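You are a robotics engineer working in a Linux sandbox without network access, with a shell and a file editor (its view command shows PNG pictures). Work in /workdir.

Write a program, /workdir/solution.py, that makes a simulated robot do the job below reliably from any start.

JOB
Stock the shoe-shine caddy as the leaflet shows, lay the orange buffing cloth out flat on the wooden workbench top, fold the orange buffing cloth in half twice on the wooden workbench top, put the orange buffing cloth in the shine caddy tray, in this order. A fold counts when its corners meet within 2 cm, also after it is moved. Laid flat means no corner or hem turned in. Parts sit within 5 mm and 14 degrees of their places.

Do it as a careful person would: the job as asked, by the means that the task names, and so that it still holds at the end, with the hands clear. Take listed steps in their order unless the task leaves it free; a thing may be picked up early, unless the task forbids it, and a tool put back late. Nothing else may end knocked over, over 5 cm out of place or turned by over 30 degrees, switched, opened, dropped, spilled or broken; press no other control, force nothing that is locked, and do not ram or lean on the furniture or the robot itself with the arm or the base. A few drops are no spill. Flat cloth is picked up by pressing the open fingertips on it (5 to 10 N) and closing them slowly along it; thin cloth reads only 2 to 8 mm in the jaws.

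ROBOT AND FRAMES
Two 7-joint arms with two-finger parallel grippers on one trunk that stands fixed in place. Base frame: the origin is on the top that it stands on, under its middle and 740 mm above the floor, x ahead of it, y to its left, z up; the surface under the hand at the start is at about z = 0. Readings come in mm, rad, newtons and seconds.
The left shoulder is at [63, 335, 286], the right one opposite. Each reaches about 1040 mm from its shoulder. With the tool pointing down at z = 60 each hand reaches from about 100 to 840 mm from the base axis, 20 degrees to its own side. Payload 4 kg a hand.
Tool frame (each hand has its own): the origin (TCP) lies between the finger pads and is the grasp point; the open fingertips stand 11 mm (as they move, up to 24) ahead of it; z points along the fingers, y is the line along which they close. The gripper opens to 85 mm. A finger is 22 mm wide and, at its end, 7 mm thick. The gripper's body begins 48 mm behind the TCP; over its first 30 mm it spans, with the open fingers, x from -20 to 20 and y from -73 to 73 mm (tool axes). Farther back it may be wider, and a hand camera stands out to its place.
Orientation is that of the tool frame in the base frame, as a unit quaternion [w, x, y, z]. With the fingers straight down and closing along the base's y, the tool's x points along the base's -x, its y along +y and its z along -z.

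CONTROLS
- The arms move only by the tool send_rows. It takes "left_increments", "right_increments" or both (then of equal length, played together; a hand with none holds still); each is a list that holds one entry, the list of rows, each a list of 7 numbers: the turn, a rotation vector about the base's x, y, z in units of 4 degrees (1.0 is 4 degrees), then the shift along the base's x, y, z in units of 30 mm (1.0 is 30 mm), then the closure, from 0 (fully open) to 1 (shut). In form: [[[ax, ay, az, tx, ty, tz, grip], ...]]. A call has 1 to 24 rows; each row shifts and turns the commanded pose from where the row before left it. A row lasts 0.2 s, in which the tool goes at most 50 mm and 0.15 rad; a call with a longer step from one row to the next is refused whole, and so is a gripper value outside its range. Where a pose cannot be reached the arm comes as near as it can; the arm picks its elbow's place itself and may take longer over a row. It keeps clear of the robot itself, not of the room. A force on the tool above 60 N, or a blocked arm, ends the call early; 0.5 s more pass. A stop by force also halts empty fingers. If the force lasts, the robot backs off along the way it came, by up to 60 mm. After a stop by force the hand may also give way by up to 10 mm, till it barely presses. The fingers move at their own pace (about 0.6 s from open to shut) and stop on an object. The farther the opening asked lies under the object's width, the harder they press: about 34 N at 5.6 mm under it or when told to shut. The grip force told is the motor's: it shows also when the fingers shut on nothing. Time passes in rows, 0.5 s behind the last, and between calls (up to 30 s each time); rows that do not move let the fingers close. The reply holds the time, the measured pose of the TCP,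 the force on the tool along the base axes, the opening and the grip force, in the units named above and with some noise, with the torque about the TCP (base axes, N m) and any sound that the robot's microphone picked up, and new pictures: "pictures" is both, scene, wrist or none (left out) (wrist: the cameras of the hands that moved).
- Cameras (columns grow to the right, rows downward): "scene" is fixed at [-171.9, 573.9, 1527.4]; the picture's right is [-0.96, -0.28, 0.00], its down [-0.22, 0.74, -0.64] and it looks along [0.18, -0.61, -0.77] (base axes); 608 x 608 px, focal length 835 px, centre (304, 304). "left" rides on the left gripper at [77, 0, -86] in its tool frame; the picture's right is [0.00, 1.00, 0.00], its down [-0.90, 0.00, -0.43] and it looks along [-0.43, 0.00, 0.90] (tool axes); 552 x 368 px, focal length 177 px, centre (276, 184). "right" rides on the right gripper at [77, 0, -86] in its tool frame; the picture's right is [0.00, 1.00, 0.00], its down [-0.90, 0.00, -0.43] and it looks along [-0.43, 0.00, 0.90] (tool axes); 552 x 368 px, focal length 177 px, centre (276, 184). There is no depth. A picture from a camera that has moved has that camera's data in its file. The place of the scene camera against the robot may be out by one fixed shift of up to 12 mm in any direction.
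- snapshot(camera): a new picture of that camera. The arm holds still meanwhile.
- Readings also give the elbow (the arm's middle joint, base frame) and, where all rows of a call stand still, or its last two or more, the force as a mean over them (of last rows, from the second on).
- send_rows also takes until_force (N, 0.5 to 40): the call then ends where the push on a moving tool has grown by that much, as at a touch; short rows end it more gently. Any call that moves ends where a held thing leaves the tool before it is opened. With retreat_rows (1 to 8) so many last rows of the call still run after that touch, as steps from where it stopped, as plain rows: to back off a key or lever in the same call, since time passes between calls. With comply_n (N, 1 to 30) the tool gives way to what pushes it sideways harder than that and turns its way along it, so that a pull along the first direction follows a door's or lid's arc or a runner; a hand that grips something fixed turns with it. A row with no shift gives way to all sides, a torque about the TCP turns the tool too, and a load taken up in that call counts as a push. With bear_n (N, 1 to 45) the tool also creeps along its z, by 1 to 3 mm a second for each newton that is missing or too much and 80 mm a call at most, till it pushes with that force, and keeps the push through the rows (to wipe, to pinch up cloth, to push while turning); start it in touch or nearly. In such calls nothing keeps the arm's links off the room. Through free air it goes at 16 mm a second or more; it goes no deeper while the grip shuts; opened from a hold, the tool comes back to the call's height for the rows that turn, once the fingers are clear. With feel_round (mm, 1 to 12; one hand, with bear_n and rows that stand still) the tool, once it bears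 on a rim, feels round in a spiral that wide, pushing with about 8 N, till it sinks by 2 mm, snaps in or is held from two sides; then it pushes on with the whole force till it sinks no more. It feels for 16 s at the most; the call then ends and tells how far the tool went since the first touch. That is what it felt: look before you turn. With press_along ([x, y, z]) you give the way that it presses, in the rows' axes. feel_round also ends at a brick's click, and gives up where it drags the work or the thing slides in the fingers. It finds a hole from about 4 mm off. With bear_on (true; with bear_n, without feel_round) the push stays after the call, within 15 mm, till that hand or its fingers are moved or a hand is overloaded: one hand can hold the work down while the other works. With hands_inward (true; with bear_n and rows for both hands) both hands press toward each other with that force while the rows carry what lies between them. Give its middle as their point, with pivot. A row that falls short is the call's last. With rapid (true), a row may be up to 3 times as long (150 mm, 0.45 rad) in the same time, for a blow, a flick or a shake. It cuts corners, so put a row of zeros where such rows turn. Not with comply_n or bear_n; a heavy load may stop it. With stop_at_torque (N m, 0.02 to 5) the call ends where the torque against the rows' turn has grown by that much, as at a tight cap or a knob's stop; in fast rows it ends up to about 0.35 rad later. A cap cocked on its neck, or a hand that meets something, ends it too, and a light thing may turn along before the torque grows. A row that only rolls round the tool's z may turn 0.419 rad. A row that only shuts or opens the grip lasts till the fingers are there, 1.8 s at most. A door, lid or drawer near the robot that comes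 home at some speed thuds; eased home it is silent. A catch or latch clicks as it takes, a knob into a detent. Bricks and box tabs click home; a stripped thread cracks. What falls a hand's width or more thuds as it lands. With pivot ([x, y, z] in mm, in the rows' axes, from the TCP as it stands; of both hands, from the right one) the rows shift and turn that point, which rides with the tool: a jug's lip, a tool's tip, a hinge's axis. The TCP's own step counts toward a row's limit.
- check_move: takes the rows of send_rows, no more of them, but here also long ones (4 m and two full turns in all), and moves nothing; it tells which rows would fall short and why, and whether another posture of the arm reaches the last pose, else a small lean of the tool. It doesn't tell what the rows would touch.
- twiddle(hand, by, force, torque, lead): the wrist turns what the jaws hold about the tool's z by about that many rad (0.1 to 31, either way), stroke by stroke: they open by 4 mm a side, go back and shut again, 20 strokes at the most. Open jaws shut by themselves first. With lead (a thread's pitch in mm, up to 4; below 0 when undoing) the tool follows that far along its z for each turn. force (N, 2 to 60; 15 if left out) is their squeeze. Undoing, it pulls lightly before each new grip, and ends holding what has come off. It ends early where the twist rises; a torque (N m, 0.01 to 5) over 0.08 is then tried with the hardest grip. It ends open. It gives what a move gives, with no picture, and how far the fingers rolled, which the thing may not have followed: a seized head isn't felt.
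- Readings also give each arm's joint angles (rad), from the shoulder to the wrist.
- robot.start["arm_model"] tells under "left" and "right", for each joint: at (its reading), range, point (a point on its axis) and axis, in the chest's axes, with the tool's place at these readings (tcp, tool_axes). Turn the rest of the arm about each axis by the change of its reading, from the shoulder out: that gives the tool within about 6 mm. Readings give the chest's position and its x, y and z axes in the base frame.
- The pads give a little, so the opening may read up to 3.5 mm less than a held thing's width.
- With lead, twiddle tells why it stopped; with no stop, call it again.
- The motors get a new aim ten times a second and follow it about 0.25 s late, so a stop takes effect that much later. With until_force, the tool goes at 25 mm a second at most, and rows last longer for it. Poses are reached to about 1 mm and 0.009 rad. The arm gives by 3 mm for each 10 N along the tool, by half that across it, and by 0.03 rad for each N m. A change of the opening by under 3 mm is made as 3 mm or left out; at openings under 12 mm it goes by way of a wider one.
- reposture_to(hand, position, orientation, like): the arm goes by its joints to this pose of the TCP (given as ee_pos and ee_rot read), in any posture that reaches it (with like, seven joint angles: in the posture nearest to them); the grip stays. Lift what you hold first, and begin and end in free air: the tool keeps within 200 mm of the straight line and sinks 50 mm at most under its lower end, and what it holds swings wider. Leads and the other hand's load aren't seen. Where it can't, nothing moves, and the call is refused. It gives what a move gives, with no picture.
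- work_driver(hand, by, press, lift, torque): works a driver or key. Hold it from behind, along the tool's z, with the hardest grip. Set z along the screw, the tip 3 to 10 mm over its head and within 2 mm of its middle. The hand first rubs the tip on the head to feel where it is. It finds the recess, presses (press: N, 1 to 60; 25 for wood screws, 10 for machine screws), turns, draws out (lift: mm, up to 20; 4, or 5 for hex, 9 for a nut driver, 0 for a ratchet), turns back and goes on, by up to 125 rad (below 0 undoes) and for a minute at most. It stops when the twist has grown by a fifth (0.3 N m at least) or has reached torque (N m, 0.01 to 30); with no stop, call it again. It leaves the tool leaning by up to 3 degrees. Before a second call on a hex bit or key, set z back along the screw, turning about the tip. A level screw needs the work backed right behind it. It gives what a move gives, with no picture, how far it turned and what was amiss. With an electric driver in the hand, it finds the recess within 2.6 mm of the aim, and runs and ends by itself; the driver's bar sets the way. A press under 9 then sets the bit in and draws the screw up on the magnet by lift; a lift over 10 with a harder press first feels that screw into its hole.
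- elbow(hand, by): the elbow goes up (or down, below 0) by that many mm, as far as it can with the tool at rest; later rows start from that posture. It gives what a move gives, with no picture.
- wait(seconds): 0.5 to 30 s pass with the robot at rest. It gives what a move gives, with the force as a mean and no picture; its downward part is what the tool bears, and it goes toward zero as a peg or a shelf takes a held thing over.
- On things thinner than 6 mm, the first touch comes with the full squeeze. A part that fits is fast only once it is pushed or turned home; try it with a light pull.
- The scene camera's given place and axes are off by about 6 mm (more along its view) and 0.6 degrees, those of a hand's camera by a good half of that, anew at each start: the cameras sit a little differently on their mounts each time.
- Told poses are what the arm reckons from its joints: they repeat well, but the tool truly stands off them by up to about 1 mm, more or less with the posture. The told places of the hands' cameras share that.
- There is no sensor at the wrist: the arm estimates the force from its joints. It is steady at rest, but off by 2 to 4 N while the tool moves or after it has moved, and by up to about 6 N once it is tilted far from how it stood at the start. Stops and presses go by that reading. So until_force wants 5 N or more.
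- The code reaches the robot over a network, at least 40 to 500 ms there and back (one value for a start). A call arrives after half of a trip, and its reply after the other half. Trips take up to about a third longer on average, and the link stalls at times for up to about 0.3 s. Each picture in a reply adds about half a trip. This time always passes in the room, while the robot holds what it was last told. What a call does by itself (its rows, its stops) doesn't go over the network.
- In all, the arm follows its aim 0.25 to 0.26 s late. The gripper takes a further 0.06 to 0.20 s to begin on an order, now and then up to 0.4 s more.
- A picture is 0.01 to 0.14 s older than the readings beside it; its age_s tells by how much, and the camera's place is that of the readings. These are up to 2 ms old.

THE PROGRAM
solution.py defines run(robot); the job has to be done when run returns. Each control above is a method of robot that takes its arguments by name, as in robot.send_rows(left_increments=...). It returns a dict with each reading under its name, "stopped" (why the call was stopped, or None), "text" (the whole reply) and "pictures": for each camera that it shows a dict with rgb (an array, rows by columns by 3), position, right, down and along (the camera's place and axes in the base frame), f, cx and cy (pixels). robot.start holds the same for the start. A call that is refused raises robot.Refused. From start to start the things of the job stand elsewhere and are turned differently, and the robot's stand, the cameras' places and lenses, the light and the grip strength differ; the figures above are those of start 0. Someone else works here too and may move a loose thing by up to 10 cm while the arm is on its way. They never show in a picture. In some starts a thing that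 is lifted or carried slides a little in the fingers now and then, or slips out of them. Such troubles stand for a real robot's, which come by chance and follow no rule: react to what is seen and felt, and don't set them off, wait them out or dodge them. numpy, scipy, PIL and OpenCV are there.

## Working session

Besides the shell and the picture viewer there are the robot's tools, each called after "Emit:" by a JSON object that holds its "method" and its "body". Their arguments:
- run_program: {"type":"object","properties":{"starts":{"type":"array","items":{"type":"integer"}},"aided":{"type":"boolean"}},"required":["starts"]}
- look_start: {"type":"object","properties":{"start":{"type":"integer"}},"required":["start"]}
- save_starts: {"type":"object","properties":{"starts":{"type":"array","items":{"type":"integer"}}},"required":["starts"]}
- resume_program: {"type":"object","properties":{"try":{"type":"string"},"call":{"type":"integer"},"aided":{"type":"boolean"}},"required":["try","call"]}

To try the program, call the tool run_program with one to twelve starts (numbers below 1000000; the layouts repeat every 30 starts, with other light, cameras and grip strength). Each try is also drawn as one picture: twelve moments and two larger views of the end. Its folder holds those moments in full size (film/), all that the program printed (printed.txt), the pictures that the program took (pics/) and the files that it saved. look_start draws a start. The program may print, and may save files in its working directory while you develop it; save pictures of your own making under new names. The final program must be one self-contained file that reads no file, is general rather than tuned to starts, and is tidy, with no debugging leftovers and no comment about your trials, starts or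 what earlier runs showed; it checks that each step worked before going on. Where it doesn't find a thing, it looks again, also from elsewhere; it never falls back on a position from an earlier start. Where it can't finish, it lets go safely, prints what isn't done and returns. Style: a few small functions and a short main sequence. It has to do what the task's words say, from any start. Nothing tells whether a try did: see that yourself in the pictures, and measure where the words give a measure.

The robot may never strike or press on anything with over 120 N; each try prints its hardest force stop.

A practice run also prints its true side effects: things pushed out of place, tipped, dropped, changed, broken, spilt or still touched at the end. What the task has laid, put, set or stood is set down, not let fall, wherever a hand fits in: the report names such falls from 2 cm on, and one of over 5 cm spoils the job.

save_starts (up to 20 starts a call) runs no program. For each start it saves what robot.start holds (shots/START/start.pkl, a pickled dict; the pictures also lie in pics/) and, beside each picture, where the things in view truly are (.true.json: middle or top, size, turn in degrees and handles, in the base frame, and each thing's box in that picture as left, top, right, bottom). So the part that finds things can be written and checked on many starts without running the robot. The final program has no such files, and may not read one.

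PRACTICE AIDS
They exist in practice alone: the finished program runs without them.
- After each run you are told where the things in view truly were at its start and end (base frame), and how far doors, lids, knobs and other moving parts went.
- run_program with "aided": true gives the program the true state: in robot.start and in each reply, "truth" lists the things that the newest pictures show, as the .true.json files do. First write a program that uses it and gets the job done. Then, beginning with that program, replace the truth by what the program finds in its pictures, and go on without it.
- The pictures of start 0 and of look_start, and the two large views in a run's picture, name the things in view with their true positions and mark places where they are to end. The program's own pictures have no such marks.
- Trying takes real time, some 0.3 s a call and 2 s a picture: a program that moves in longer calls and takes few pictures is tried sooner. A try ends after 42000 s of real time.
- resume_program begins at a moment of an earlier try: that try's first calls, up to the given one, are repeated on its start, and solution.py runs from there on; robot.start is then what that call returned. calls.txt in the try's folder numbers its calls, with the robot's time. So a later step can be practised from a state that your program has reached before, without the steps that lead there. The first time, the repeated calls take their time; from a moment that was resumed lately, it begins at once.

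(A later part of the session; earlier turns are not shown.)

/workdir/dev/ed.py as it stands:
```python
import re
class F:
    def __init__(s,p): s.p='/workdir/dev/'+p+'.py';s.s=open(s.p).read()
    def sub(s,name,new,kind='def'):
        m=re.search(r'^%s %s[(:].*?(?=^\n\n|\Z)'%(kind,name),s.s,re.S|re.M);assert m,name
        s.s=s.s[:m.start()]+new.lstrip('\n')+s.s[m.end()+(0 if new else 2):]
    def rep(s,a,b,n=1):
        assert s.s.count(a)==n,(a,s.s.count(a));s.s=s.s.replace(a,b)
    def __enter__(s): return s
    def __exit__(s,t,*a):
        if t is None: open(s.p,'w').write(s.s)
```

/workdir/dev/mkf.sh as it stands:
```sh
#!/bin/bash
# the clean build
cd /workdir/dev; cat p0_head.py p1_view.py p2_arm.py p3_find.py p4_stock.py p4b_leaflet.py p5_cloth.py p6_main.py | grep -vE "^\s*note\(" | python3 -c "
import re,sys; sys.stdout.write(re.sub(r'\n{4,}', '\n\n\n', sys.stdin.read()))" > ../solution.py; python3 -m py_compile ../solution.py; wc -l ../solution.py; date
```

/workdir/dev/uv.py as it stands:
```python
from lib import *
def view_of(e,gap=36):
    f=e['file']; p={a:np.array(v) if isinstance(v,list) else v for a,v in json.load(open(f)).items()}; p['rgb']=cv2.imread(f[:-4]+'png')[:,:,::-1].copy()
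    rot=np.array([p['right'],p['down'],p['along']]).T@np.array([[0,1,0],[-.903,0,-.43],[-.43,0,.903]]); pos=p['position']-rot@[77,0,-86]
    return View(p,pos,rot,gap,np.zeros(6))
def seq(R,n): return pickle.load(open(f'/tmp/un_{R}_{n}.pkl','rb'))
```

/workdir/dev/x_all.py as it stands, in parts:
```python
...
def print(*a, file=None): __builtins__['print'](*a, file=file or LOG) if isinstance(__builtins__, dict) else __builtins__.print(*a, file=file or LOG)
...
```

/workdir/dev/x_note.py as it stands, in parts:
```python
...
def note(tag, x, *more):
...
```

```bash
cd /workdir/dev; python3 - <<'E'
from ed import F
with F('p5_cloth') as f:
    f.rep("aside=18 * (hem_side < 0))", "aside=9 - 15 * hem_side)")
E
bash mkf.sh; python3 lint.py; cat t_all.py; cat p6_main.py
```

```text
2049 ../solution.py
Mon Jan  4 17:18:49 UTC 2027
unused top []
unknown set() longest 155
# whole-run smoke test of solution.py with an ideal cloth: python3 t_all.py N [stock]
import sys
s=open('/workdir/solution.py').read()+'''
import time,os,sys
C={'n':0}
def _rect(F,a,b,w): C['K']=F.world([[a,-w,3],[b,-w,3],[b,w,3],[a,w,3]])
_lay,_slide,_take,_stock=lay_down,slide,take_by_faces,stock
def lay_down(c,*a):
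    r=_lay(c,*a); C['n']+=1; n=C['n']
    if c.size: _rect(c.lane,14-c.size[0],14,c.size[1]/2*(0.8 if not C.get('bad') else 1)); C['bad']=1; C['s']=c.size
    else: _rect(c.lane,*((-260,0,80) if n==1 else (-240,17,138) if n==2 else (-298,17,147)))
    return r
def slide(h,b,m,o,w):
    p,t=_slide(h,b,m,o,w); C['K']=(C['K']-m*[1,1,0])@turn((bearing(t)-bearing(o))*UP).T+p*[1,1,0]; print('slide',np.round(b.brink.local(p)),[np.round(b.brink.local(x.pos)) for x in h]); return p,t
def take_by_faces(h,*a): _rect(C['b'].brink,25-C['s'][1],25-C['s'][1]/2,C['s'][0]/2); return _take(h,*a)
def find_cloth(h,b,g,height=525):
    C['b']=b; look_down(h,b,g,height)
    if 'K' not in C: _rect(Frame(*b.caddy.world([-370,140,0])[:2],b.caddy.yaw+1.5),-150,0,70)
    if abs(g[2]-18)<.01: _rect(Frame(*g[:2],b.caddy.yaw),-75,75,75)
    K=C['K']
    if C['n'] in (3,4): K=np.r_[[K[0]+18*unit(K[3]-K[0]),K[0]+18*unit(K[1]-K[0])],K[1:]]
    return Sheet(np.concatenate([np.linspace(K[k-1],K[k],int(np.linalg.norm(K[k]-K[k-1])/2),endpoint=False) for k in range(len(K))]))
def _say(f):
    def g(*a,**k): r=f(*a,**k); print(f.__name__,k,len(r) if isinstance(r,list) else ''); return r
    return g
unroll,uncurl,tug,spreads,drags=map(_say,(unroll,uncurl,tug,spreads,drags))
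_tip=tip_height
def tip_height(*a):
    _tip(*a); C['t']=C.get('t',0)+1; print('tip look',np.round(a[0][1].pos),np.round(a[0][1].rot[2,2],2)); return 20*(C['t']==2)
def look_for_leaflet(h,b,g): b.furnish(g,b.parts)
def stock(h,b,k):
    if len(sys.argv)>2 and not C.get('st'):
        C['st']=1; os.environ['GAP']='53'
        try: _stock(h,b,k)
        finally: os.environ['GAP']='4'
    b.furnish(b.leaflet,[Part(k,b.caddy.world(k.well),UP) for k in KINDS])
'''
n=sys.argv[1]; open(f'/tmp/sol_t{n}.py','w').write(s)
exec(open('/workdir/dev/mock.py').read().replace('/workdir/solution.py',f'/tmp/sol_t{n}.py').replace('/tmp/mock','/tmp/mock'+n))
if 'class Spy' in s: print('\n'.join(l[:80] for l in open('log.txt').read().split('\n') if not l.startswith(('  wipe','  at','near','close','held',' plan','  down'))))


# ---------------------------------------------------------------- the job

def let_go(hands, bench):
    """Sets down cloth that is still in hand, and lifts the hands clear."""
    for hand in hands:
        if holds_cloth(hand) and hand.pos[2] > 120:
            down = pointing(bearing(hand.shoulder - bench.middle))
            travel(hand, hand.eased(at_height(bench.middle, 50), down, bench.solids)[:2], bench.solids, high=True)
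        if hand.opening < 16:
            slip_out(hand, bench.solids)
    rise(hands, bench.solids)


def put_cloth_away(hands, bench):
    """Lays the cloth flat, folds it twice and stows it; after a step that fails, it begins again."""
    measure_brink(hands, bench)
    for _ in range(8):
        try:
            sheet = flatten(hands, bench, find_cloth(hands, bench, bench.middle + 220 * bench.brink.axes[:, 0]))
            strip, hems = fold_once(hands, bench, sheet)
            packet, tips = fold_again(hands, bench, strip, hems)
            return stow(hands, bench, packet, tips)
        except (Unfinished, hands[1].robot.Refused) as trouble:
            let_go(hands, bench)
            require(hands[1].time < PATIENCE, f'{trouble}, and it is not folded and in the tray')
            print(f'Beginning again, since {trouble}.')
    raise Unfinished('the cloth is not folded and in the tray')


def run(robot):
    hands = [Hand(robot, side) for side in ('left', 'right')]
    try:
        bench = survey(hands)
        stock_caddy(hands[1], bench)
        place = bench.leaflet
        try:
            slide_leaflet(hands, bench, Frame(*bench.frame.world([170, 345, 0])[:2], bench.frame.yaw), 50)
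            put_cloth_away(hands, bench)
        finally:
            slide_leaflet(hands, bench, place, 20)
        print('The caddy is stocked, and the folded cloth lies in its tray.')
    except (Unfinished, robot.Refused) as trouble:
        print(f'Not done: {trouble}.')
```

```bash
cd /workdir/dev; (timeout 400 python3 t_all.py 1 > /tmp/t1.log 2>&1 &) ; timeout 400 python3 t_all.py 2 > /tmp/t2.log 2>&1; sleep 5; tail -25 /tmp/t1.log; echo; tail -25 /tmp/t2.log
```

```text
tip look [ 508. -293.   70.] -0.9
tip look [ 510. -121.   70.] -0.9
tip look [ 325. -121.   70.] -0.9
unroll {} 
tip look [ 510. -121.   70.] -0.9
tip look [ 510. -121.   70.] -0.9
unroll {} 
tip look [ 510. -121.   70.] -0.9
spreads {'keep': np.True_} 4
tip look [ 326. -292.   70.] -0.9
tip look [ 509. -292.   70.] -0.9
tip look [ 510. -121.   70.] -0.9
tip look [ 326. -121.   70.] -0.9
Beginning again, since the corners of the first fold do not meet.
spreads {'keep': False} 9
tip look [ 365. -292.   70.] -0.9
tip look [ 548. -292.   70.] -0.9
tip look [ 549. -121.   70.] -0.9
tip look [ 365. -121.   70.] -0.9
slide [-347.   -6.    0.] [array([-394., -336.,  430.]), array([-347.,   -6.,  310.])]
slide [-122.   -6.    0.] [array([-72.,  -6., 310.]), array([-349.,  314.,  390.])]
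slide [-195.    0.    0.] [array([-195.,    0.,  310.]), array([-349.,  314.,  390.])]
slide [-76.  -0.   0.] [array([-76.,  -5., 310.]), array([-349.,  314.,  390.])]
The caddy is stocked, and the folded cloth lies in its tray.
calls 408 cpu 125

tip look [525. -93.  70.] -0.9
tip look [402.  26.  70.] -0.9
unroll {} 
tip look [ 397. -225.   70.] -0.9
tip look [ 397. -225.   70.] -0.9
unroll {} 
tip look [ 397. -225.   70.] -0.9
spreads {'keep': np.True_} 4
tip look [ 274. -106.   70.] -0.9
tip look [ 397. -225.   70.] -0.9
tip look [525. -94.  70.] -0.9
tip look [402.  26.  70.] -0.9
Beginning again, since the corners of the first fold do not meet.
spreads {'keep': False} 6
tip look [ 274. -106.   70.] -0.9
tip look [ 397. -225.   70.] -0.9
tip look [525. -94.  70.] -0.9
tip look [402.  26.  70.] -0.9
slide [-357.   -6.    0.] [array([-357.,   -6.,  310.]), array([-179.,  102.,  390.])]
slide [-132.   -6.    0.] [array([-368., -405.,  430.]), array([-82.,   3., 310.])]
slide [-260.   -0.    0.] [array([-264.,    2.,  310.]), array([-179.,  102.,  390.])]
slide [-260.   -0.    0.] [array([-368., -405.,  430.]), array([-260.,    5.,  310.])]
slide [-76.   0.   0.] [array([-368., -405.,  430.]), array([-76.,   9., 310.])]
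The caddy is stocked, and the folded cloth lies in its tray.
calls 421 cpu 127
```

```bash
cd /workdir; cp solution.py dev/clean082.py; mkdir -p dev/old082; cp dev/p[0-9]*.py dev/old082/; grep -c "note(" solution.py
```

```text
0
```

Emit:
{"method": "run_program", "body": {"starts": [113,114,115,116,117,118,119,120,121,122,123,124]}}

```text
start 113: the program ran to its end; ended at 9092 s after 3613 calls; force stops 0; side effects: none; picture: runs/082_start113/film.png
truly, at the start (base frame, mm): black polish tin middle [24.0, -762.0, 24.0], turned -157.0 degrees; tan polish tin middle [201.0, -781.0, 19.0], turned 30.0 degrees; leather cream bottle middle [147.0, -707.0, 48.0], turned -15.0 degrees; polish dauber middle [17.0, -689.0, 55.0], turned 66.0 degrees; orange buffing cloth middle [244.0, -181.0, 21.0], its own corners [[194.0, -132.0, 1.0], [141.0, -181.0, 27.0], [293.0, -160.0, 1.0], [307.0, -106.0, 7.0]], 22% lying open; wooden workbench top top [340.0, -340.0, 0.0], turned -90.0 degrees; shine caddy tray top [181.0, -535.0, 18.0], turned -90.0 degrees; shining board middle [145.0, -590.0, 6.0], turned -90.0 degrees; blue work t-shirt middle [482.0, 143.0, 44.0], its own corners (two of the hem, then the upper outer ends) [[388.0, 135.0, 4.0], [492.0, 162.0, 2.0], [401.0, 14.0, 12.0], [413.0, 202.0, 1.0]], the middle of its top edge [592.0, 111.0, 4.0], 12% lying open; wooden shine caddy middle [145.0, -535.0, 28.0], turned -90.0 degrees
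truly, at the end (base frame, mm): black polish tin middle [35.0, -461.0, 30.0], turned -177.0 degrees; tan polish tin middle [35.0, -525.0, 30.0], turned 151.0 degrees; leather cream bottle middle [35.0, -579.0, 54.0], turned -26.0 degrees; polish dauber middle [35.0, -622.0, 61.0], turned 66.0 degrees; orange buffing cloth middle [316.0, -145.0, 10.0], its own corners [[307.0, -160.0, 2.0], [308.0, -315.0, 8.0], [220.0, -28.0, 16.0], [240.0, -21.0, 10.0]], 40% lying open; wooden workbench top top [340.0, -340.0, 0.0], turned -90.0 degrees; shine caddy tray top [181.0, -535.0, 18.0], turned -90.0 degrees; caddy leaflet middle [462.0, -407.0, 133.0], turned -86.0 degrees; blue work t-shirt middle [482.0, 142.0, 44.0], its own corners (two of the hem, then the upper outer ends) [[388.0, 135.0, 4.0], [492.0, 162.0, 2.0], [404.0, 3.0, 11.0], [413.0, 202.0, 1.0]], the middle of its top edge [592.0, 111.0, 4.0], 12% lying open
Beginning again, since the corners of the first fold do not meet.
Beginning again, since the corners of the first fold do not meet.
Beginning again, since the corners of the first fold do not meet.
Not done: the cloth does not lie flat, and it is not folded and in the tray.

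start 114: the program ran to its end; ended at 9563 s after 3846 calls; force stops 0; side effects: none; picture: runs/082_start114/film.png
truly, at the start (base frame, mm): black polish tin middle [497.0, -811.0, 21.0], turned -48.0 degrees; tan polish tin middle [581.0, -752.0, 12.0], turned 31.0 degrees; leather cream bottle middle [569.0, -624.0, 48.0], turned -92.0 degrees; polish dauber middle [644.0, -629.0, 55.0], turned -121.0 degrees; orange buffing cloth middle [237.0, -191.0, 21.0], its own corners [[175.0, -187.0, 1.0], [172.0, -270.0, 18.0], [278.0, -135.0, 1.0], [237.0, -92.0, 2.0]], 22% lying open; wooden workbench top top [410.0, -283.0, 0.0], turned -45.0 degrees; shine caddy tray top [436.0, -533.0, 18.0], turned -45.0 degrees; wooden shine caddy middle [410.0, -559.0, 28.0], turned -45.0 degrees; caddy leaflet middle [472.0, -170.0, 133.0], turned -47.0 degrees; shining board middle [449.0, -598.0, 6.0], turned -45.0 degrees
truly, at the end (base frame, mm): black polish tin middle [279.0, -583.0, 30.0], turned -5.0 degrees; tan polish tin middle [325.0, -629.0, 30.0], turned -19.0 degrees; leather cream bottle middle [363.0, -668.0, 54.0], turned -111.0 degrees; polish dauber middle [394.0, -697.0, 61.0], turned -141.0 degrees; orange buffing cloth middle [438.0, -524.0, 23.0], its own corners [[438.0, -423.0, 28.0], [440.0, -430.0, 35.0], [424.0, -421.0, 19.0], [434.0, -421.0, 22.0]], 27% lying open; wooden workbench top top [410.0, -283.0, 0.0], turned -45.0 degrees; shine caddy tray top [436.0, -533.0, 18.0], turned -45.0 degrees; caddy leaflet middle [480.0, -166.0, 133.0], turned -41.0 degrees; blue work t-shirt middle [169.0, 159.0, 44.0], its own corners (two of the hem, then the upper outer ends) [[108.0, 87.0, 4.0], [163.0, 180.0,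 2.0], [203.0, 11.0, 12.0], [78.0, 152.0, 1.0]], the middle of its top edge [270.0, 214.0, 4.0], 12% lying open
Beginning again, since the four corners are 4.9 mm thick in the fingers.
Beginning again, since the corners of the second fold do not meet.
Beginning again, since the folded cloth is out of reach.
Beginning again, since the four corners are 4.9 mm thick in the fingers.
Beginning again, since the corners of the first fold do not meet.
Beginning again, since the four corners are 4.9 mm thick in the fingers.
Beginning again, since the four corners are 4.9 mm thick in the fingers.
The caddy is stocked, and the folded cloth lies in its tray.

start 115: the program ran to its end; ended at 2180 s after 878 calls; force stops 0; side effects: none; picture: runs/082_start115/film.png
truly, at the start (base frame, mm): black polish tin middle [6.0, -742.0, 24.0], turned -132.0 degrees; tan polish tin middle [199.0, -793.0, 12.0], turned 170.0 degrees; leather cream bottle middle [111.0, -835.0, 18.0], turned 177.0 degrees; polish dauber middle [344.0, -731.0, 13.0], turned -96.0 degrees; orange buffing cloth middle [135.0, -159.0, 20.0], its own corners [[95.0, -131.0, 1.0], [42.0, -197.0, 22.0], [196.0, -128.0, 15.0], [181.0, -57.0, 2.0]], 20% lying open; wooden workbench top top [340.0, -340.0, 0.0], turned -90.0 degrees; shine caddy tray top [181.0, -535.0, 18.0], turned -90.0 degrees; caddy leaflet middle [485.0, -408.0, 133.0], turned -85.0 degrees; blue work t-shirt middle [482.0, 143.0, 44.0], its own corners (two of the hem, then the upper outer ends) [[388.0, 135.0, 4.0], [492.0, 161.0, 2.0], [401.0, 14.0, 12.0], [413.0, 202.0, 1.0]], the middle of its top edge [592.0, 111.0, 4.0], 12% lying open; wooden shine caddy middle [145.0, -535.0, 28.0], turned -90.0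 degrees; shining board middle [145.0, -590.0, 6.0], turned -90.0 degrees
truly, at the end (base frame, mm): black polish tin middle [34.0, -461.0, 30.0], turned -151.0 degrees; tan polish tin middle [35.0, -525.0, 30.0], turned 131.0 degrees; leather cream bottle middle [35.0, -578.0, 54.0], turned -60.0 degrees; polish dauber middle [35.0, -622.0, 61.0], turned -123.0 degrees; orange buffing cloth middle [188.0, -535.0, 23.0], its own corners [[261.0, -458.0, 25.0], [255.0, -460.0, 33.0], [257.0, -463.0, 19.0], [258.0, -467.0, 26.0]], 26% lying open; wooden workbench top top [340.0, -340.0, 0.0], turned -90.0 degrees; shine caddy tray top [181.0, -535.0, 18.0], turned -90.0 degrees; caddy leaflet middle [488.0, -410.0, 133.0], turned -85.0 degrees; blue work t-shirt middle [482.0, 143.0, 44.0], its own corners (two of the hem, then the upper outer ends) [[388.0, 135.0, 4.0], [492.0, 161.0, 2.0], [401.0, 14.0, 12.0], [413.0, 202.0, 1.0]], the middle of its top edge [592.0, 111.0, 4.0], 12% lying open
The caddy is stocked, and the folded cloth lies in its tray.

start 116: the program ran to its end; ended at 2658 s after 1078 calls; force stops 0; side effects: none; picture: runs/082_start116/film.png
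truly, at the start (base frame, mm): black polish tin middle [11.0, -748.0, 24.0], turned -19.0 degrees; tan polish tin middle [209.0, -782.0, 19.0], turned -93.0 degrees; leather cream bottle middle [136.0, -829.0, 18.0], turned 179.0 degrees; polish dauber middle [284.0, -700.0, 55.0], turned -166.0 degrees; orange buffing cloth middle [150.0, -144.0, 18.0], its own corners [[103.0, -138.0, 1.0], [52.0, -197.0, 22.0], [192.0, -107.0, 1.0], [168.0, -41.0, 2.0]], 24% lying open; wooden workbench top top [340.0, -340.0, 0.0], turned -90.0 degrees; shine caddy tray top [181.0, -535.0, 18.0], turned -90.0 degrees; caddy leaflet middle [430.0, -254.0, 133.0], turned -93.0 degrees; blue work t-shirt middle [482.0, 143.0, 44.0], its own corners (two of the hem, then the upper outer ends) [[388.0, 135.0, 4.0], [492.0, 161.0, 2.0], [401.0, 14.0, 12.0], [413.0, 202.0, 1.0]], the middle of its top edge [592.0, 111.0, 4.0], 12% lying open; wooden shine caddy middle [145.0, -535.0, 28.0], turned -90.0 degrees; shining board middle [145.0, -590.0, 6.0], turned -90.0 degrees
truly, at the end (base frame, mm): black polish tin middle [33.0, -461.0, 30.0], turned -48.0 degrees; tan polish tin middle [34.0, -524.0, 30.0], turned 148.0 degrees; leather cream bottle middle [35.0, -578.0, 54.0], turned 9.0 degrees; polish dauber middle [35.0, -621.0, 61.0], turned 154.0 degrees; orange buffing cloth middle [189.0, -529.0, 23.0], its own corners [[262.0, -456.0, 24.0], [263.0, -462.0, 21.0], [257.0, -455.0, 30.0], [258.0, -452.0, 28.0]], 26% lying open; wooden workbench top top [340.0, -340.0, 0.0], turned -90.0 degrees; shine caddy tray top [181.0, -535.0, 18.0], turned -90.0 degrees; caddy leaflet middle [434.0, -259.0, 133.0], turned -92.0 degrees; blue work t-shirt middle [482.0, 143.0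, 44.0], its own corners (two of the hem, then the upper outer ends) [[388.0, 135.0, 4.0], [492.0, 161.0, 2.0], [401.0, 14.0, 12.0], [413.0, 202.0, 1.0]], the middle of its top edge [592.0, 111.0, 4.0], 12% lying open
Beginning again, since the folded cloth did not get to the tray.
The caddy is stocked, and the folded cloth lies in its tray.

start 117: the program ran to its end; ended at 4648 s after 1740 calls; force stops 0; side effects: none; picture: runs/082_start117/film.png
truly, at the start (base frame, mm): black polish tin middle [-2.0, -736.0, 24.0], turned -70.0 degrees; tan polish tin middle [134.0, -718.0, 24.0], turned 150.0 degrees; leather cream bottle middle [172.0, -801.0, 36.0], turned 117.0 degrees; polish dauber middle [283.0, -698.0, 55.0], turned 169.0 degrees; orange buffing cloth middle [220.0, -148.0, 20.0], its own corners [[178.0, -135.0, 1.0], [129.0, -202.0, 18.0], [270.0, -109.0, 1.0], [256.0, -43.0, 2.0]], 20% lying open; wooden workbench top top [340.0, -340.0, 0.0], turned -90.0 degrees; shine caddy tray top [181.0, -535.0, 18.0], turned -90.0 degrees; blue work t-shirt middle [482.0, 143.0, 44.0], its own corners (two of the hem, then the upper outer ends) [[388.0, 135.0, 4.0], [492.0, 161.0, 2.0], [401.0, 14.0, 12.0], [413.0, 202.0, 1.0]], the middle of its top edge [592.0, 111.0, 4.0], 12% lying open; shining board middle [145.0, -590.0, 6.0], turned -90.0 degrees; wooden shine caddy middle [145.0, -535.0, 28.0], turned -90.0 degrees; caddy leaflet middle [433.0, -347.0, 133.0], turned -91.0 degrees
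truly, at the end (base frame, mm): black polish tin middle [37.0, -463.0, 30.0], turned 1.0 degrees; tan polish tin middle [36.0, -526.0, 30.0], turned 120.0 degrees; leather cream bottle middle [36.0, -580.0, 54.0], turned 105.0 degrees; polish dauber middle [36.0, -623.0, 61.0], turned 119.0 degrees; orange buffing cloth middle [189.0, -535.0, 23.0], its own corners [[258.0, -463.0, 31.0], [260.0, -460.0, 25.0], [262.0, -466.0, 25.0], [263.0, -466.0, 23.0]], 26% lying open; wooden workbench top top [340.0, -340.0, 0.0], turned -90.0 degrees; shine caddy tray top [182.0, -538.0, 18.0], turned -91.0 degrees; caddy leaflet middle [448.0, -353.0, 133.0], turned -83.0 degrees; blue work t-shirt middle [482.0, 143.0, 44.0], its own corners (two of the hem, then the upper outer ends) [[388.0, 135.0, 4.0], [492.0, 161.0, 2.0], [401.0, 14.0, 12.0], [413.0, 202.0, 1.0]], the middle of its top edge [592.0, 111.0, 4.0], 12% lying open
Beginning again, since the top corner stands 19 mm high in the tray.
Beginning again, since the four corners are 5.5 mm thick in the fingers.
The caddy is stocked, and the folded cloth lies in its tray.

start 118: the program ran to its end; ended at 1275 s after 564 calls; force stops 0; side effects: none; picture: runs/082_start118/film.png
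truly, at the start (base frame, mm): black polish tin middle [35.0, -755.0, 24.0], turned -109.0 degrees; tan polish tin middle [200.0, -712.0, 24.0], turned -90.0 degrees; leather cream bottle middle [108.0, -720.0, 48.0], turned 73.0 degrees; polish dauber middle [267.0, -739.0, 55.0], turned -96.0 degrees; orange buffing cloth middle [239.0, -151.0, 21.0], its own corners [[193.0, -105.0, 1.0], [145.0, -162.0, 35.0], [300.0, -135.0, 1.0], [281.0, -70.0, 1.0]], 21% lying open; wooden workbench top top [340.0, -340.0, 0.0], turned -90.0 degrees; shine caddy tray top [181.0, -535.0, 18.0], turned -90.0 degrees; shining board middle [145.0, -590.0, 6.0], turned -90.0 degrees; blue work t-shirt middle [482.0, 143.0, 44.0], its own corners (two of the hem, then the upper outer ends) [[388.0, 135.0, 4.0], [492.0, 161.0, 2.0], [401.0, 14.0, 12.0], [413.0, 202.0, 1.0]], the middle of its top edge [592.0, 111.0, 4.0], 12% lying open; wooden shine caddy middle [145.0, -535.0, 28.0], turned -90.0 degrees; caddy leaflet middle [482.0, -423.0, 133.0], turned -108.0 degrees
truly, at the end (base frame, mm): black polish tin middle [35.0, -461.0, 30.0], turned -140.0 degrees; tan polish tin middle [34.0, -524.0, 30.0], turned -99.0 degrees; leather cream bottle middle [36.0, -579.0, 54.0], turned 62.0 degrees; polish dauber middle [36.0, -621.0, 61.0], turned -146.0 degrees; orange buffing cloth middle [191.0, -536.0, 23.0], its own corners [[262.0, -458.0, 25.0], [263.0, -467.0, 25.0], [263.0, -464.0, 19.0], [259.0, -462.0, 28.0]], 26% lying open; wooden workbench top top [340.0, -340.0, 0.0], turned -90.0 degrees; shine caddy tray top [181.0, -535.0, 18.0], turned -90.0 degrees; caddy leaflet middle [495.0, -435.0, 133.0], turned -104.0 degrees; blue work t-shirt middle [482.0,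 143.0, 44.0], its own corners (two of the hem, then the upper outer ends) [[388.0, 135.0, 4.0], [492.0, 161.0, 2.0], [401.0, 14.0, 12.0], [413.0, 202.0, 1.0]], the middle of its top edge [592.0, 111.0, 4.0], 12% lying open
The caddy is stocked, and the folded cloth lies in its tray.

start 119: the program ran to its end; ended at 1453 s after 648 calls; force stops 0; side effects: none; picture: runs/082_start119/film.png
truly, at the start (base frame, mm): black polish tin middle [456.0, -797.0, 24.0], turned -76.0 degrees; tan polish tin middle [581.0, -745.0, 18.0], turned -108.0 degrees; leather cream bottle middle [612.0, -660.0, 48.0], turned -159.0 degrees; polish dauber middle [610.0, -571.0, 55.0], turned 130.0 degrees; orange buffing cloth middle [213.0, -196.0, 21.0], its own corners [[155.0, -193.0, 1.0], [152.0, -270.0, 18.0], [233.0, -142.0, 2.0], [204.0, -108.0, 1.0]], 22% lying open; wooden workbench top top [410.0, -283.0, 0.0], turned -45.0 degrees; shine caddy tray top [436.0, -533.0, 18.0], turned -45.0 degrees; caddy leaflet middle [520.0, -209.0, 133.0], turned -60.0 degrees; wooden shine caddy middle [410.0, -559.0, 28.0], turned -45.0 degrees; shining board middle [449.0, -598.0, 6.0], turned -45.0 degrees
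truly, at the end (base frame, mm): black polish tin middle [280.0, -585.0, 30.0], turned -70.0 degrees; tan polish tin middle [326.0, -629.0, 30.0], turned -96.0 degrees; leather cream bottle middle [363.0, -668.0, 54.0], turned -178.0 degrees; polish dauber middle [394.0, -699.0, 61.0], turned 111.0 degrees; orange buffing cloth middle [438.0, -527.0, 22.0], its own corners [[435.0, -421.0, 28.0], [437.0, -424.0, 19.0], [430.0, -429.0, 31.0], [429.0, -427.0, 28.0]], 26% lying open; wooden workbench top top [410.0, -283.0, 0.0], turned -45.0 degrees; shine caddy tray top [436.0, -533.0, 18.0], turned -45.0 degrees; caddy leaflet middle [534.0, -201.0, 133.0], turned -49.0 degrees; blue work t-shirt middle [169.0, 159.0, 44.0], its own corners (two of the hem, then the upper outer ends) [[108.0, 87.0, 4.0], [163.0, 180.0, 2.0], [203.0, 11.0, 12.0], [78.0, 152.0, 1.0]], the middle of its top edge [270.0, 214.0, 4.0], 12% lying open
The caddy is stocked, and the folded cloth lies in its tray.

start 120: the program ran to its end; ended at 5756 s after 2244 calls; force stops 0; side effects: none; picture: runs/082_start120/film.png
truly, at the start (base frame, mm): black polish tin middle [50.0, -776.0, 21.0], turned -118.0 degrees; tan polish tin middle [200.0, -712.0, 24.0], turned -90.0 degrees; leather cream bottle middle [117.0, -712.0, 48.0], turned -90.0 degrees; polish dauber middle [282.0, -753.0, 55.0], turned -126.0 degrees; orange buffing cloth middle [165.0, -146.0, 23.0], its own corners [[127.0, -121.0, 1.0], [72.0, -190.0, 13.0], [191.0, -102.0, 31.0], [194.0, -26.0, 1.0]], 22% lying open; wooden workbench top top [340.0, -340.0, 0.0], turned -90.0 degrees; shine caddy tray top [181.0, -535.0, 18.0], turned -90.0 degrees; blue work t-shirt middle [482.0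, 143.0, 44.0], its own corners (two of the hem, then the upper outer ends) [[388.0, 135.0, 4.0], [492.0, 161.0, 2.0], [401.0, 14.0, 12.0], [413.0, 202.0, 1.0]], the middle of its top edge [592.0, 111.0, 4.0], 12% lying open; shining board middle [145.0, -590.0, 6.0], turned -90.0 degrees; wooden shine caddy middle [145.0, -535.0, 28.0], turned -90.0 degrees
truly, at the end (base frame, mm): black polish tin middle [35.0, -461.0, 30.0], turned -65.0 degrees; tan polish tin middle [34.0, -525.0, 30.0], turned -160.0 degrees; leather cream bottle middle [35.0, -579.0, 54.0], turned -99.0 degrees; polish dauber middle [35.0, -622.0, 61.0], turned -167.0 degrees; orange buffing cloth middle [191.0, -532.0, 23.0], its own corners [[264.0, -456.0, 25.0], [260.0, -462.0, 27.0], [256.0, -458.0, 33.0], [266.0, -463.0, 19.0]], 26% lying open; wooden workbench top top [340.0, -340.0, 0.0], turned -90.0 degrees; shine caddy tray top [181.0, -535.0, 18.0], turned -90.0 degrees; caddy leaflet middle [487.0, -381.0, 133.0], turned -96.0 degrees; blue work t-shirt middle [482.0, 142.0, 44.0], its own corners (two of the hem, then the upper outer ends) [[388.0, 135.0, 4.0], [492.0, 161.0, 2.0], [401.0, 13.0, 12.0], [413.0, 202.0, 1.0]], the middle of its top edge [592.0, 111.0, 4.0], 12% lying open
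Beginning again, since the four corners are 4.8 mm thick in the fingers.
Beginning again, since the top corner stands 23 mm high in the tray.
The caddy is stocked, and the folded cloth lies in its tray.

start 121: the program ran to its end; ended at 2106 s after 855 calls; force stops 0; side effects: none; picture: runs/082_start121/film.png
truly, at the start (base frame, mm): black polish tin middle [8.0, -728.0, 24.0], turned -45.0 degrees; tan polish tin middle [93.0, -728.0, 24.0], turned 13.0 degrees; leather cream bottle middle [110.0, -807.0, 36.0], turned 30.0 degrees; polish dauber middle [343.0, -722.0, 13.0], turned 95.0 degrees; orange buffing cloth middle [244.0, -180.0, 19.0], its own corners [[196.0, -141.0, 1.0], [143.0, -215.0, 11.0], [290.0, -169.0, 1.0], [268.0, -67.0, 2.0]], 23% lying open; wooden workbench top top [340.0, -340.0, 0.0], turned -90.0 degrees; shine caddy tray top [181.0, -535.0, 18.0], turned -90.0 degrees; blue work t-shirt middle [482.0, 143.0, 44.0], its own corners (two of the hem, then the upper outer ends) [[388.0, 135.0, 4.0], [492.0, 161.0, 2.0], [401.0, 14.0, 12.0], [413.0, 202.0, 1.0]], the middle of its top edge [592.0, 111.0, 4.0], 12% lying open; caddy leaflet middle [500.0, -375.0, 133.0], turned -94.0 degrees; wooden shine caddy middle [145.0, -535.0, 28.0], turned -90.0 degrees; shining board middle [145.0, -590.0, 6.0], turned -90.0 degrees
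truly, at the end (base frame, mm): black polish tin middle [34.0, -461.0, 30.0], turned -65.0 degrees; tan polish tin middle [35.0, -525.0, 30.0], turned 36.0 degrees; leather cream bottle middle [36.0, -579.0, 54.0], turned 18.0 degrees; polish dauber middle [35.0, -621.0, 61.0], turned 164.0 degrees; orange buffing cloth middle [189.0, -530.0, 23.0], its own corners [[259.0, -455.0, 29.0], [261.0, -462.0, 20.0], [258.0, -454.0, 20.0], [261.0, -456.0, 25.0]], 26% lying open; wooden workbench top top [340.0, -340.0, 0.0], turned -90.0 degrees; shine caddy tray top [181.0, -535.0, 18.0], turned -90.0 degrees; caddy leaflet middle [509.0, -381.0, 133.0], turned -92.0 degrees; blue work t-shirt middle [482.0, 143.0, 44.0], its own corners (two of the hem, then the upper outer ends) [[388.0, 135.0, 4.0], [492.0, 161.0, 2.0], [401.0, 14.0, 12.0], [413.0, 202.0, 1.0]], the middle of its top edge [592.0, 111.0, 4.0], 12% lying open
The caddy is stocked, and the folded cloth lies in its tray.

start 122: the program ran to its end; ended at 3468 s after 1268 calls; force stops 0; side effects: none; picture: runs/082_start122/film.png
truly, at the start (base frame, mm): black polish tin middle [435.0, -764.0, 24.0], turned -63.0 degrees; tan polish tin middle [516.0, -690.0, 24.0], turned -40.0 degrees; leather cream bottle middle [631.0, -751.0, 18.0], turned -137.0 degrees; polish dauber middle [668.0, -535.0, 13.0], turned -27.0 degrees; orange buffing cloth middle [213.0, -203.0, 18.0], its own corners [[165.0, -217.0, 1.0], [173.0, -308.0, 13.0], [218.0, -155.0, 10.0], [153.0, -101.0, 1.0]], 25% lying open; wooden workbench top top [410.0, -283.0, 0.0], turned -45.0 degrees; shine caddy tray top [436.0, -533.0, 18.0], turned -45.0 degrees; caddy leaflet middle [514.0, -210.0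, 133.0], turned -30.0 degrees; wooden shine caddy middle [410.0, -558.0, 28.0], turned -45.0 degrees; shining board middle [449.0, -597.0, 6.0], turned -45.0 degrees; blue work t-shirt middle [169.0, 159.0, 44.0], its own corners (two of the hem, then the upper outer ends) [[108.0, 87.0, 4.0], [163.0, 180.0, 2.0], [203.0, 11.0, 12.0], [78.0, 152.0, 1.0]], the middle of its top edge [270.0, 214.0, 4.0], 12% lying open
truly, at the end (base frame, mm): black polish tin middle [281.0, -584.0, 30.0], turned -53.0 degrees; tan polish tin middle [326.0, -630.0, 30.0], turned -59.0 degrees; leather cream bottle middle [364.0, -669.0, 54.0], turned -89.0 degrees; polish dauber middle [393.0, -698.0, 61.0], turned 93.0 degrees; orange buffing cloth middle [439.0, -526.0, 23.0], its own corners [[432.0, -424.0, 31.0], [436.0, -428.0, 31.0], [438.0, -421.0, 20.0], [440.0, -448.0, 24.0]], 26% lying open; wooden workbench top top [410.0, -283.0, 0.0], turned -45.0 degrees; shine caddy tray top [436.0, -533.0, 18.0], turned -45.0 degrees; caddy leaflet middle [519.0, -213.0, 133.0], turned -31.0 degrees; blue work t-shirt middle [169.0, 159.0, 44.0], its own corners (two of the hem, then the upper outer ends) [[108.0, 87.0, 4.0], [163.0, 180.0, 2.0], [203.0, 11.0, 12.0], [78.0, 152.0, 1.0]], the middle of its top edge [270.0, 214.0, 4.0], 12% lying open
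Beginning again, since the four corners are 4.5 mm thick in the fingers.
The caddy is stocked, and the folded cloth lies in its tray.

start 123: the program ran to its end; ended at 3369 s after 1345 calls; force stops 0; side effects: none; picture: runs/082_start123/film.png
truly, at the start (base frame, mm): black polish tin middle [13.0, -775.0, 21.0], turned -149.0 degrees; tan polish tin middle [138.0, -784.0, 19.0], turned -27.0 degrees; leather cream bottle middle [117.0, -712.0, 48.0], turned -90.0 degrees; polish dauber middle [232.0, -752.0, 55.0], turned 76.0 degrees; orange buffing cloth middle [254.0, -198.0, 18.0], its own corners [[209.0, -168.0, 1.0], [153.0, -216.0, 11.0], [315.0, -170.0, 1.0], [297.0, -103.0, 2.0]], 22% lying open; wooden workbench top top [340.0, -340.0, 0.0], turned -90.0 degrees; shine caddy tray top [181.0, -535.0, 18.0], turned -90.0 degrees; blue work t-shirt middle [482.0, 143.0, 44.0], its own corners (two of the hem, then the upper outer ends) [[388.0, 135.0, 4.0], [492.0, 161.0, 2.0], [401.0, 14.0, 12.0], [413.0, 202.0, 1.0]], the middle of its top edge [592.0, 111.0, 4.0], 12% lying open; shining board middle [145.0, -590.0, 6.0], turned -90.0 degrees; wooden shine caddy middle [145.0, -535.0, 28.0], turned -90.0 degrees; caddy leaflet middle [442.0, -398.0, 133.0], turned -90.0 degrees
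truly, at the end (base frame, mm): black polish tin middle [35.0, -460.0, 30.0], turned -37.0 degrees; tan polish tin middle [35.0, -523.0, 30.0], turned -69.0 degrees; leather cream bottle middle [35.0, -580.0, 54.0], turned -99.0 degrees; polish dauber middle [35.0, -622.0, 61.0], turned 25.0 degrees; orange buffing cloth middle [184.0, -530.0, 24.0], its own corners [[250.0, -450.0, 19.0], [247.0, -462.0, 29.0], [258.0, -456.0, 29.0], [249.0, -453.0, 27.0]], 26% lying open; wooden workbench top top [340.0, -340.0, 0.0], turned -90.0 degrees; shine caddy tray top [181.0, -535.0, 18.0], turned -90.0 degrees; caddy leaflet middle [449.0, -405.0, 133.0], turned -88.0 degrees; blue work t-shirt middle [482.0, 143.0, 44.0], its own corners (two of the hem, then the upper outer ends) [[388.0, 135.0, 4.0], [492.0, 161.0, 2.0], [401.0, 14.0, 12.0], [413.0, 202.0, 1.0]], the middle of its top edge [592.0, 111.0, 4.0], 12% lying open
The caddy is stocked, and the folded cloth lies in its tray.

start 124: the simulator could not run this start; take another
```

```bash
cd /workdir; ls runs/082_start122 runs/082_start124 2>/dev/null | head -20; ls -la --time-style=full-iso runs/082_start1*/calls.txt; cd dev; cat c01.py; cat un.py | head -40; cat us.py | head -40
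```

```text
runs/082_start122:
calls.txt
film
film.png
pics
printed.txt
solution.py
-rw-r--r-- 1 agent agent 86778 1970-01-01 00:00:00.000000000 +0000 runs/082_start113/calls.txt
-rw-r--r-- 1 agent agent 92899 1970-01-01 00:00:00.000000000 +0000 runs/082_start114/calls.txt
-rw-r--r-- 1 agent agent 19968 1970-01-01 00:00:00.000000000 +0000 runs/082_start115/calls.txt
-rw-r--r-- 1 agent agent 24769 1970-01-01 00:00:00.000000000 +0000 runs/082_start116/calls.txt
-rw-r--r-- 1 agent agent 41009 1970-01-01 00:00:00.000000000 +0000 runs/082_start117/calls.txt
-rw-r--r-- 1 agent agent 12611 1970-01-01 00:00:00.000000000 +0000 runs/082_start118/calls.txt
-rw-r--r-- 1 agent agent 14586 1970-01-01 00:00:00.000000000 +0000 runs/082_start119/calls.txt
-rw-r--r-- 1 agent agent 53328 1970-01-01 00:00:00.000000000 +0000 runs/082_start120/calls.txt
-rw-r--r-- 1 agent agent 19433 1970-01-01 00:00:00.000000000 +0000 runs/082_start121/calls.txt
-rw-r--r-- 1 agent agent 29528 1970-01-01 00:00:00.000000000 +0000 runs/082_start122/calls.txt
-rw-r--r-- 1 agent agent 31264 1970-01-01 00:00:00.000000000 +0000 runs/082_start123/calls.txt
from rp import *
from uv import seq,view_of
def work(R,n):
    D=seq(R,n); i0=max(j for j,e in enumerate(D) if area_of(e['ring'])/CLOTH**2>.8); ims=[]
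    idx=list(range(i0,len(D))); idx=[idx[0],idx[1],idx[-5],idx[-4],idx[-1]] if len(idx)>6 else idx[:5]
    for j in idx:
        e=D[j]; v=view_of(e); S=Sheet(e['ring']); N=380; s=1.0 if S.sides.max()>220 else .6
        I,J=np.meshgrid(np.arange(N),np.arange(N)); X=np.stack([(I-N/2)*s,(N/2-J)*s,I*0],-1)@turn(UP*(np.pi/4*(n%30 in LAYOUT_B))).T+S.middle
        im=sample(v.picture['rgb'],v.project(X))[:,:,::-1].copy(); cv2.putText(im,f'{n}:{j}',(3,15),0,.5,(255,255,255),1); ims.append(im)
    return ims
grid(sum([work(sys.argv[1],int(n)) for n in sys.argv[2:]],[]),5,'/tmp/a.png')
# un.py RUN : sheets from the pictures of an un-aided run
from lib import *
for d in sorted(glob.glob(f'/workdir/runs/{sys.argv[1]}_start*')):
    n=int(d.split('start')[1]); hands,b=bench_of(2 if n%30 in LAYOUT_B else 1)
    calls=[l.split() for l in open(d+'/calls.txt') if l[0].isdigit()]; T={int(c[0]):(float(c[1]),c[3]) for c in calls}
    snaps=[k for k in sorted(T) if T[k][1]=='snapshot']; files=sorted([f for f in glob.glob(d+'/pics/*_right.json') if '/000_' not in f],key=lambda f:int(f.split('/')[-1].split('_')[0]))
    out=[]; V=[]
    for k,f in zip(snaps,files):
        p={a:np.array(v) if isinstance(v,list) else v for a,v in json.load(open(f)).items()}; p['rgb']=cv2.imread(f[:-4]+'png')[:,:,::-1].copy()
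        rot=np.array([p['right'],p['down'],p['along']]).T@np.array([[0,1,0],[-.903,0,-.43],[-.43,0,.903]]); pos=p['position']-rot@[77,0,-86]
        if len(V)<3: V.append(View(p,pos,rot,85,np.zeros(6))); b.wood=wood_tone(V); continue
        if T[k-1][1]!='reposture_to' and abs(p['position'][2]-525)>6: continue
        v=View(p,pos,rot,36,np.zeros(6)); ring=cloth_outline(v,b)
        if ring is None: continue
        S=Sheet(ring); N=260; s=1.7 if p['position'][2]>450 else 1.1
        I,J=np.meshgrid(np.arange(N),np.arange(N)); X=np.stack([(I-N/2)*s,(N/2-J)*s,I*0],-1)@b.caddy.axes.T+S.middle
        out.append(dict(call=k,t=T[k][0],ring=ring,h=p['position'][2],file=f,im=sample(p['rgb'],v.project(X))[:,:,::-1].copy(),kinds=''.join(T[j][1][0] for j in range(([0]+snaps)[snaps.index(k)]+1,k))))
    pickle.dump(out,open(f'/tmp/un_{sys.argv[1]}_{n}.pkl','wb'))
    print(n,len(out),' '.join((f'[{i}]' if i%10==0 else '')+str(round(100*area_of(e['ring'])/CLOTH**2)) for i,e in enumerate(out)))
# us.py RUN [starts]: action sequences of an un-aided run: action share/lacking/blunt
from lib import *
import re
for f in sorted(glob.glob(f'/tmp/un_{sys.argv[1]}_*.pkl')):
    n=f[:-4].split('_')[-1]
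    if sys.argv[2:] and n not in sys.argv[2:]: continue
    out=[]
    for i,e in enumerate(pickle.load(open(f,'rb'))):
        S=Sheet(e['ring']); runs=[len(x) for x in re.findall('c([se]+)',e['kinds'])]
        a=f'\n  [{i}]S' if runs and max(runs)>=15 else ''.join(map(str,runs))+':' if runs else '='
        if a=='=' and out: a=out.pop()[0]
        out.append((a,f'{100*S.share:.0f}'+(f'/{S.lacking.max():.0f}/{S.blunt.max():.0f}' if S.share>.75 else '')))
    print(n,' '.join(a+b for a,b in out).replace('\n  ',''))
```

```bash
cd /workdir; python3 - <<'E'
import numpy as np, itertools
C={114:[[438,-423,28],[440,-430,35],[424,-421,19],[434,-421,22]],115:[[261,-458,25],[255,-460,33],[257,-463,19],[258,-467,26]],116:[[262,-456,24],[263,-462,21],[257,-455,30],[258,-452,28]],117:[[258,-463,31],[260,-460,25],[262,-466,25],[263,-466,23]],118:[[262,-458,25],[263,-467,25],[263,-464,19],[259,-462,28]],119:[[435,-421,28],[437,-424,19],[430,-429,31],[429,-427,28]],120:[[264,-456,25],[260,-462,27],[256,-458,33],[266,-463,19]],121:[[259,-455,29],[261,-462,20],[258,-454,20],[261,-456,25]],122:[[432,-424,31],[436,-428,31],[438,-421,20],[440,-448,24]],123:[[250,-450,19],[247,-462,29],[258,-456,29],[249,-453,27]]}
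for n,c in C.items():
    c=np.array(c,float); d=c[:,None]-c
    print(n, round(np.linalg.norm(d,axis=-1).max(),1), round(np.linalg.norm(d[...,:2],axis=-1).max(),1))
E
tail -3 runs/082_start122/calls.txt; head -3 runs/082_start122/calls.txt
```

```text
114 24.4 18.4
115 14.5 9.5
116 13.2 11.2
117 9.9 6.7
118 10.0 9.1
119 14.8 9.4
120 17.9 11.2
121 11.6 8.5
122 27.4 27.1
123 15.9 12.5
1266 3466.7 s reposture_to
1267 3467.7 s send_rows
1268 3468.1 s snapshot
1 1.5 s send_rows
2 6.6 s reposture_to
3 7.7 s send_rows
```

```bash
cd /workdir/dev; nproc; sed 's/_start\*/_start{sys.argv[2]}/' un.py > un1.py; for n in 113 114 122 117 120; do (timeout 240 python3 un1.py 082 $n > /tmp/un_$n.log 2>&1 &); done; sleep 1; for i in $(seq 240); do pgrep -f un1.py >/dev/null || break; sleep 1; done; timeout 100 python3 us.py 082 113 114 122
```

```text
2
113 =20 [1]S32 [2]S28 [4]S45 [5]S63 [7]S43 [8]S61 [10]S62 [12]S58 7:57 12:51 7:46 [18]S93/16/20 11111111:94/9/19 1111:95/10/19 11:95/8/18 11:95/10/15 [23]S97/7/16 111111:96/6/18 11:96/8/17 [26]S71 [28]S37 [30]S73 [32]S91/32/39 [33]S95/15/26 1111:94/19/18 12:77/57/26 [36]S96/6/16 1111:95/10/17 11:95/9/16 11:94/9/17 [40]S90/50/19 111111:95/15/16 11:95/16/16 1111:96/12/16 11:96/11/15 12:72 [46]S93/15/14 1111:95/9/15 1111:94/12/17 [49]S88/36/21 1111:88/27/15 12:76/58/17 [52]S97/13/12 1111:96/10/14 7:96/8/11 7:98/7/12 7:98/4/10 10:49 [60]S53 [62]S59 [64]S93/14/35 1111:91/14/43 [66]S93/23/31 11:93/21/15 7:95/13/16 111111:95/7/16 12:48 [72]S27 [74]S42 [75]S53 [77]S88/51/19 11111111:90/35/18 [79]S86/35/16 111111:90/25/16 12:60 [83]S94/16/12 1111:94/11/14 7:95/12/14 7:96/10/12 7:96/8/12 7:96/10/10 11:96/7/12 7:95/10/12 7:96/9/12 [92]S93/33/13 111111:96/15/14 7:96/8/7 7:96/9/6 11:50 [99]S50 [101]S49 [103]S45 [105]S42 [106]S53 [108]S42 [110]S71 [111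]S94/19/17 111111:96/9/12 11:95/12/13 7:95/13/13 [117]S83/50/20 [118]S86/36/13 1111:85/42/14 7:85/38/14 7:84/37/11 [122]S87/39/5 1111:89/28/5 7:90/45/8 7:91/41/6 [127]S87/29/12 11:85/32/13 7:89/44/10 7:88/35/10 [132]S86/40/7 11:88/46/6 7:87/34/4 7:89/49/5 7:89/31/3 7:90/26/6 7:90/26/5 12:63 [141]S86/33/4 111111:87/31/5 1111:87/32/10 7:86/33/7 7:86/26/6 7:86/29/6 [147]S87/30/8 1111:97/7/6 1111:97/8/5 7:97/7/7 10:49 [154]S47
114 =20 [3]S35 [4]S69 [5]S89/32/21 1111:88/32/24 11:88/31/24 [8]S96/21/10 1111:94/25/18 11:95/24/17 11:95/25/17 12:74 [13]S94/38/8 7:95/23/6 7:96/18/7 7:99/5/7 10:50 7:50 10:49 10:26 7:26 7:26 10:25 8:16 [26]S18 [28]S23 [30]S28 [31]S30 [32]S65 [34]S95/18/32 1111:93/16/38 11:94/17/38 [37]S97/10/10 11:96/11/9 11:96/10/10 11:96/10/9 7:95/12/4 7:97/9/4 7:98/6/4 10:50 7:50 10:49 10:48 10:24 [51]S22 [53]S22 [55]S30 [56]S32 [58]S55 [60]S88/48/18 111111:89/34/21 11:89/33/22 11:89/33/21 [64]S97/12/6 1111:97/12/4 7:98/4/4 10:50 7:49 10:48 10:48 10:25 [74]S25 7:25 [77]S25 [79]S27 [80]S39 [81]S47 [83]S88/37/15 111111:94/10/12 11:95/11/10 7:96/9/8 7:97/9/6 7:98/6/4 7:99/6/5 10:50 7:50 10:49 10:49 10:26 7:25 7:25 10:25 8:17 [100]S33 [101]S59 [103]S96/9/11 11:97/10/9 7:97/9/7 7:98/5/7 10:51 [110]S50 [112]S78/38/41 [113]S97/10/7 7:98/6/7 7:99/4/3 10:50 7:51 10:48 10:25 7:25 7:25 10:25 8:21 [125]S22 [127]S31 [128]S42 [130]S72 [132]S75 7:71 [135]S38 [137]S71 [139]S46 [141]S44 [142]S55 [144]S71 [146]S79/53/37 [147]S85/29/19 [148]S86/33/20 12:62 [151]S85/47/23 [152]S97/9/19 111111:97/7/11 11:98/4/11 11:97/6/9 11:98/3/8 [157]S95/34/13 11111111:95/18/16 1111:95/18/16 1111:93/24/16 11:96/10/8 7:97/6/6 7:99/4/5 10:50 7:50 10:49 10:25 7:25 7:25 10:25 8:16 [173]S18 [175]S18 [177]S38 [178]S39 7:38 [181]S50 [183]S86/41/11 [184]S92/36/10 11:92/36/9 7:97/16/8 7:98/4/4 10:50 7:49 10:47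 10:26 7:26 7:25 10:25 7:24
122 =23 [3]S27 [4]S36 [5]S46 [7]S47 [9]S49 [11]S45 7:44 [14]S69 [16]S98/3/41 [17]S99/3/24 11:99/2/6 10:51 7:51 10:48 10:25 7:25 7:25 10:24 8:20 [28]S26 [29]S31 [30]S30 [32]S31 [34]S32 [36]S38 [37]S50 [39]S68 [40]S95/27/26 1111:95/12/35 [42]S99/7/19 1111:99/5/8 11:100/2/7 11:99/3/7 10:51 7:50 10:49 11:26 7:26 7:26 10:25 7:25
```

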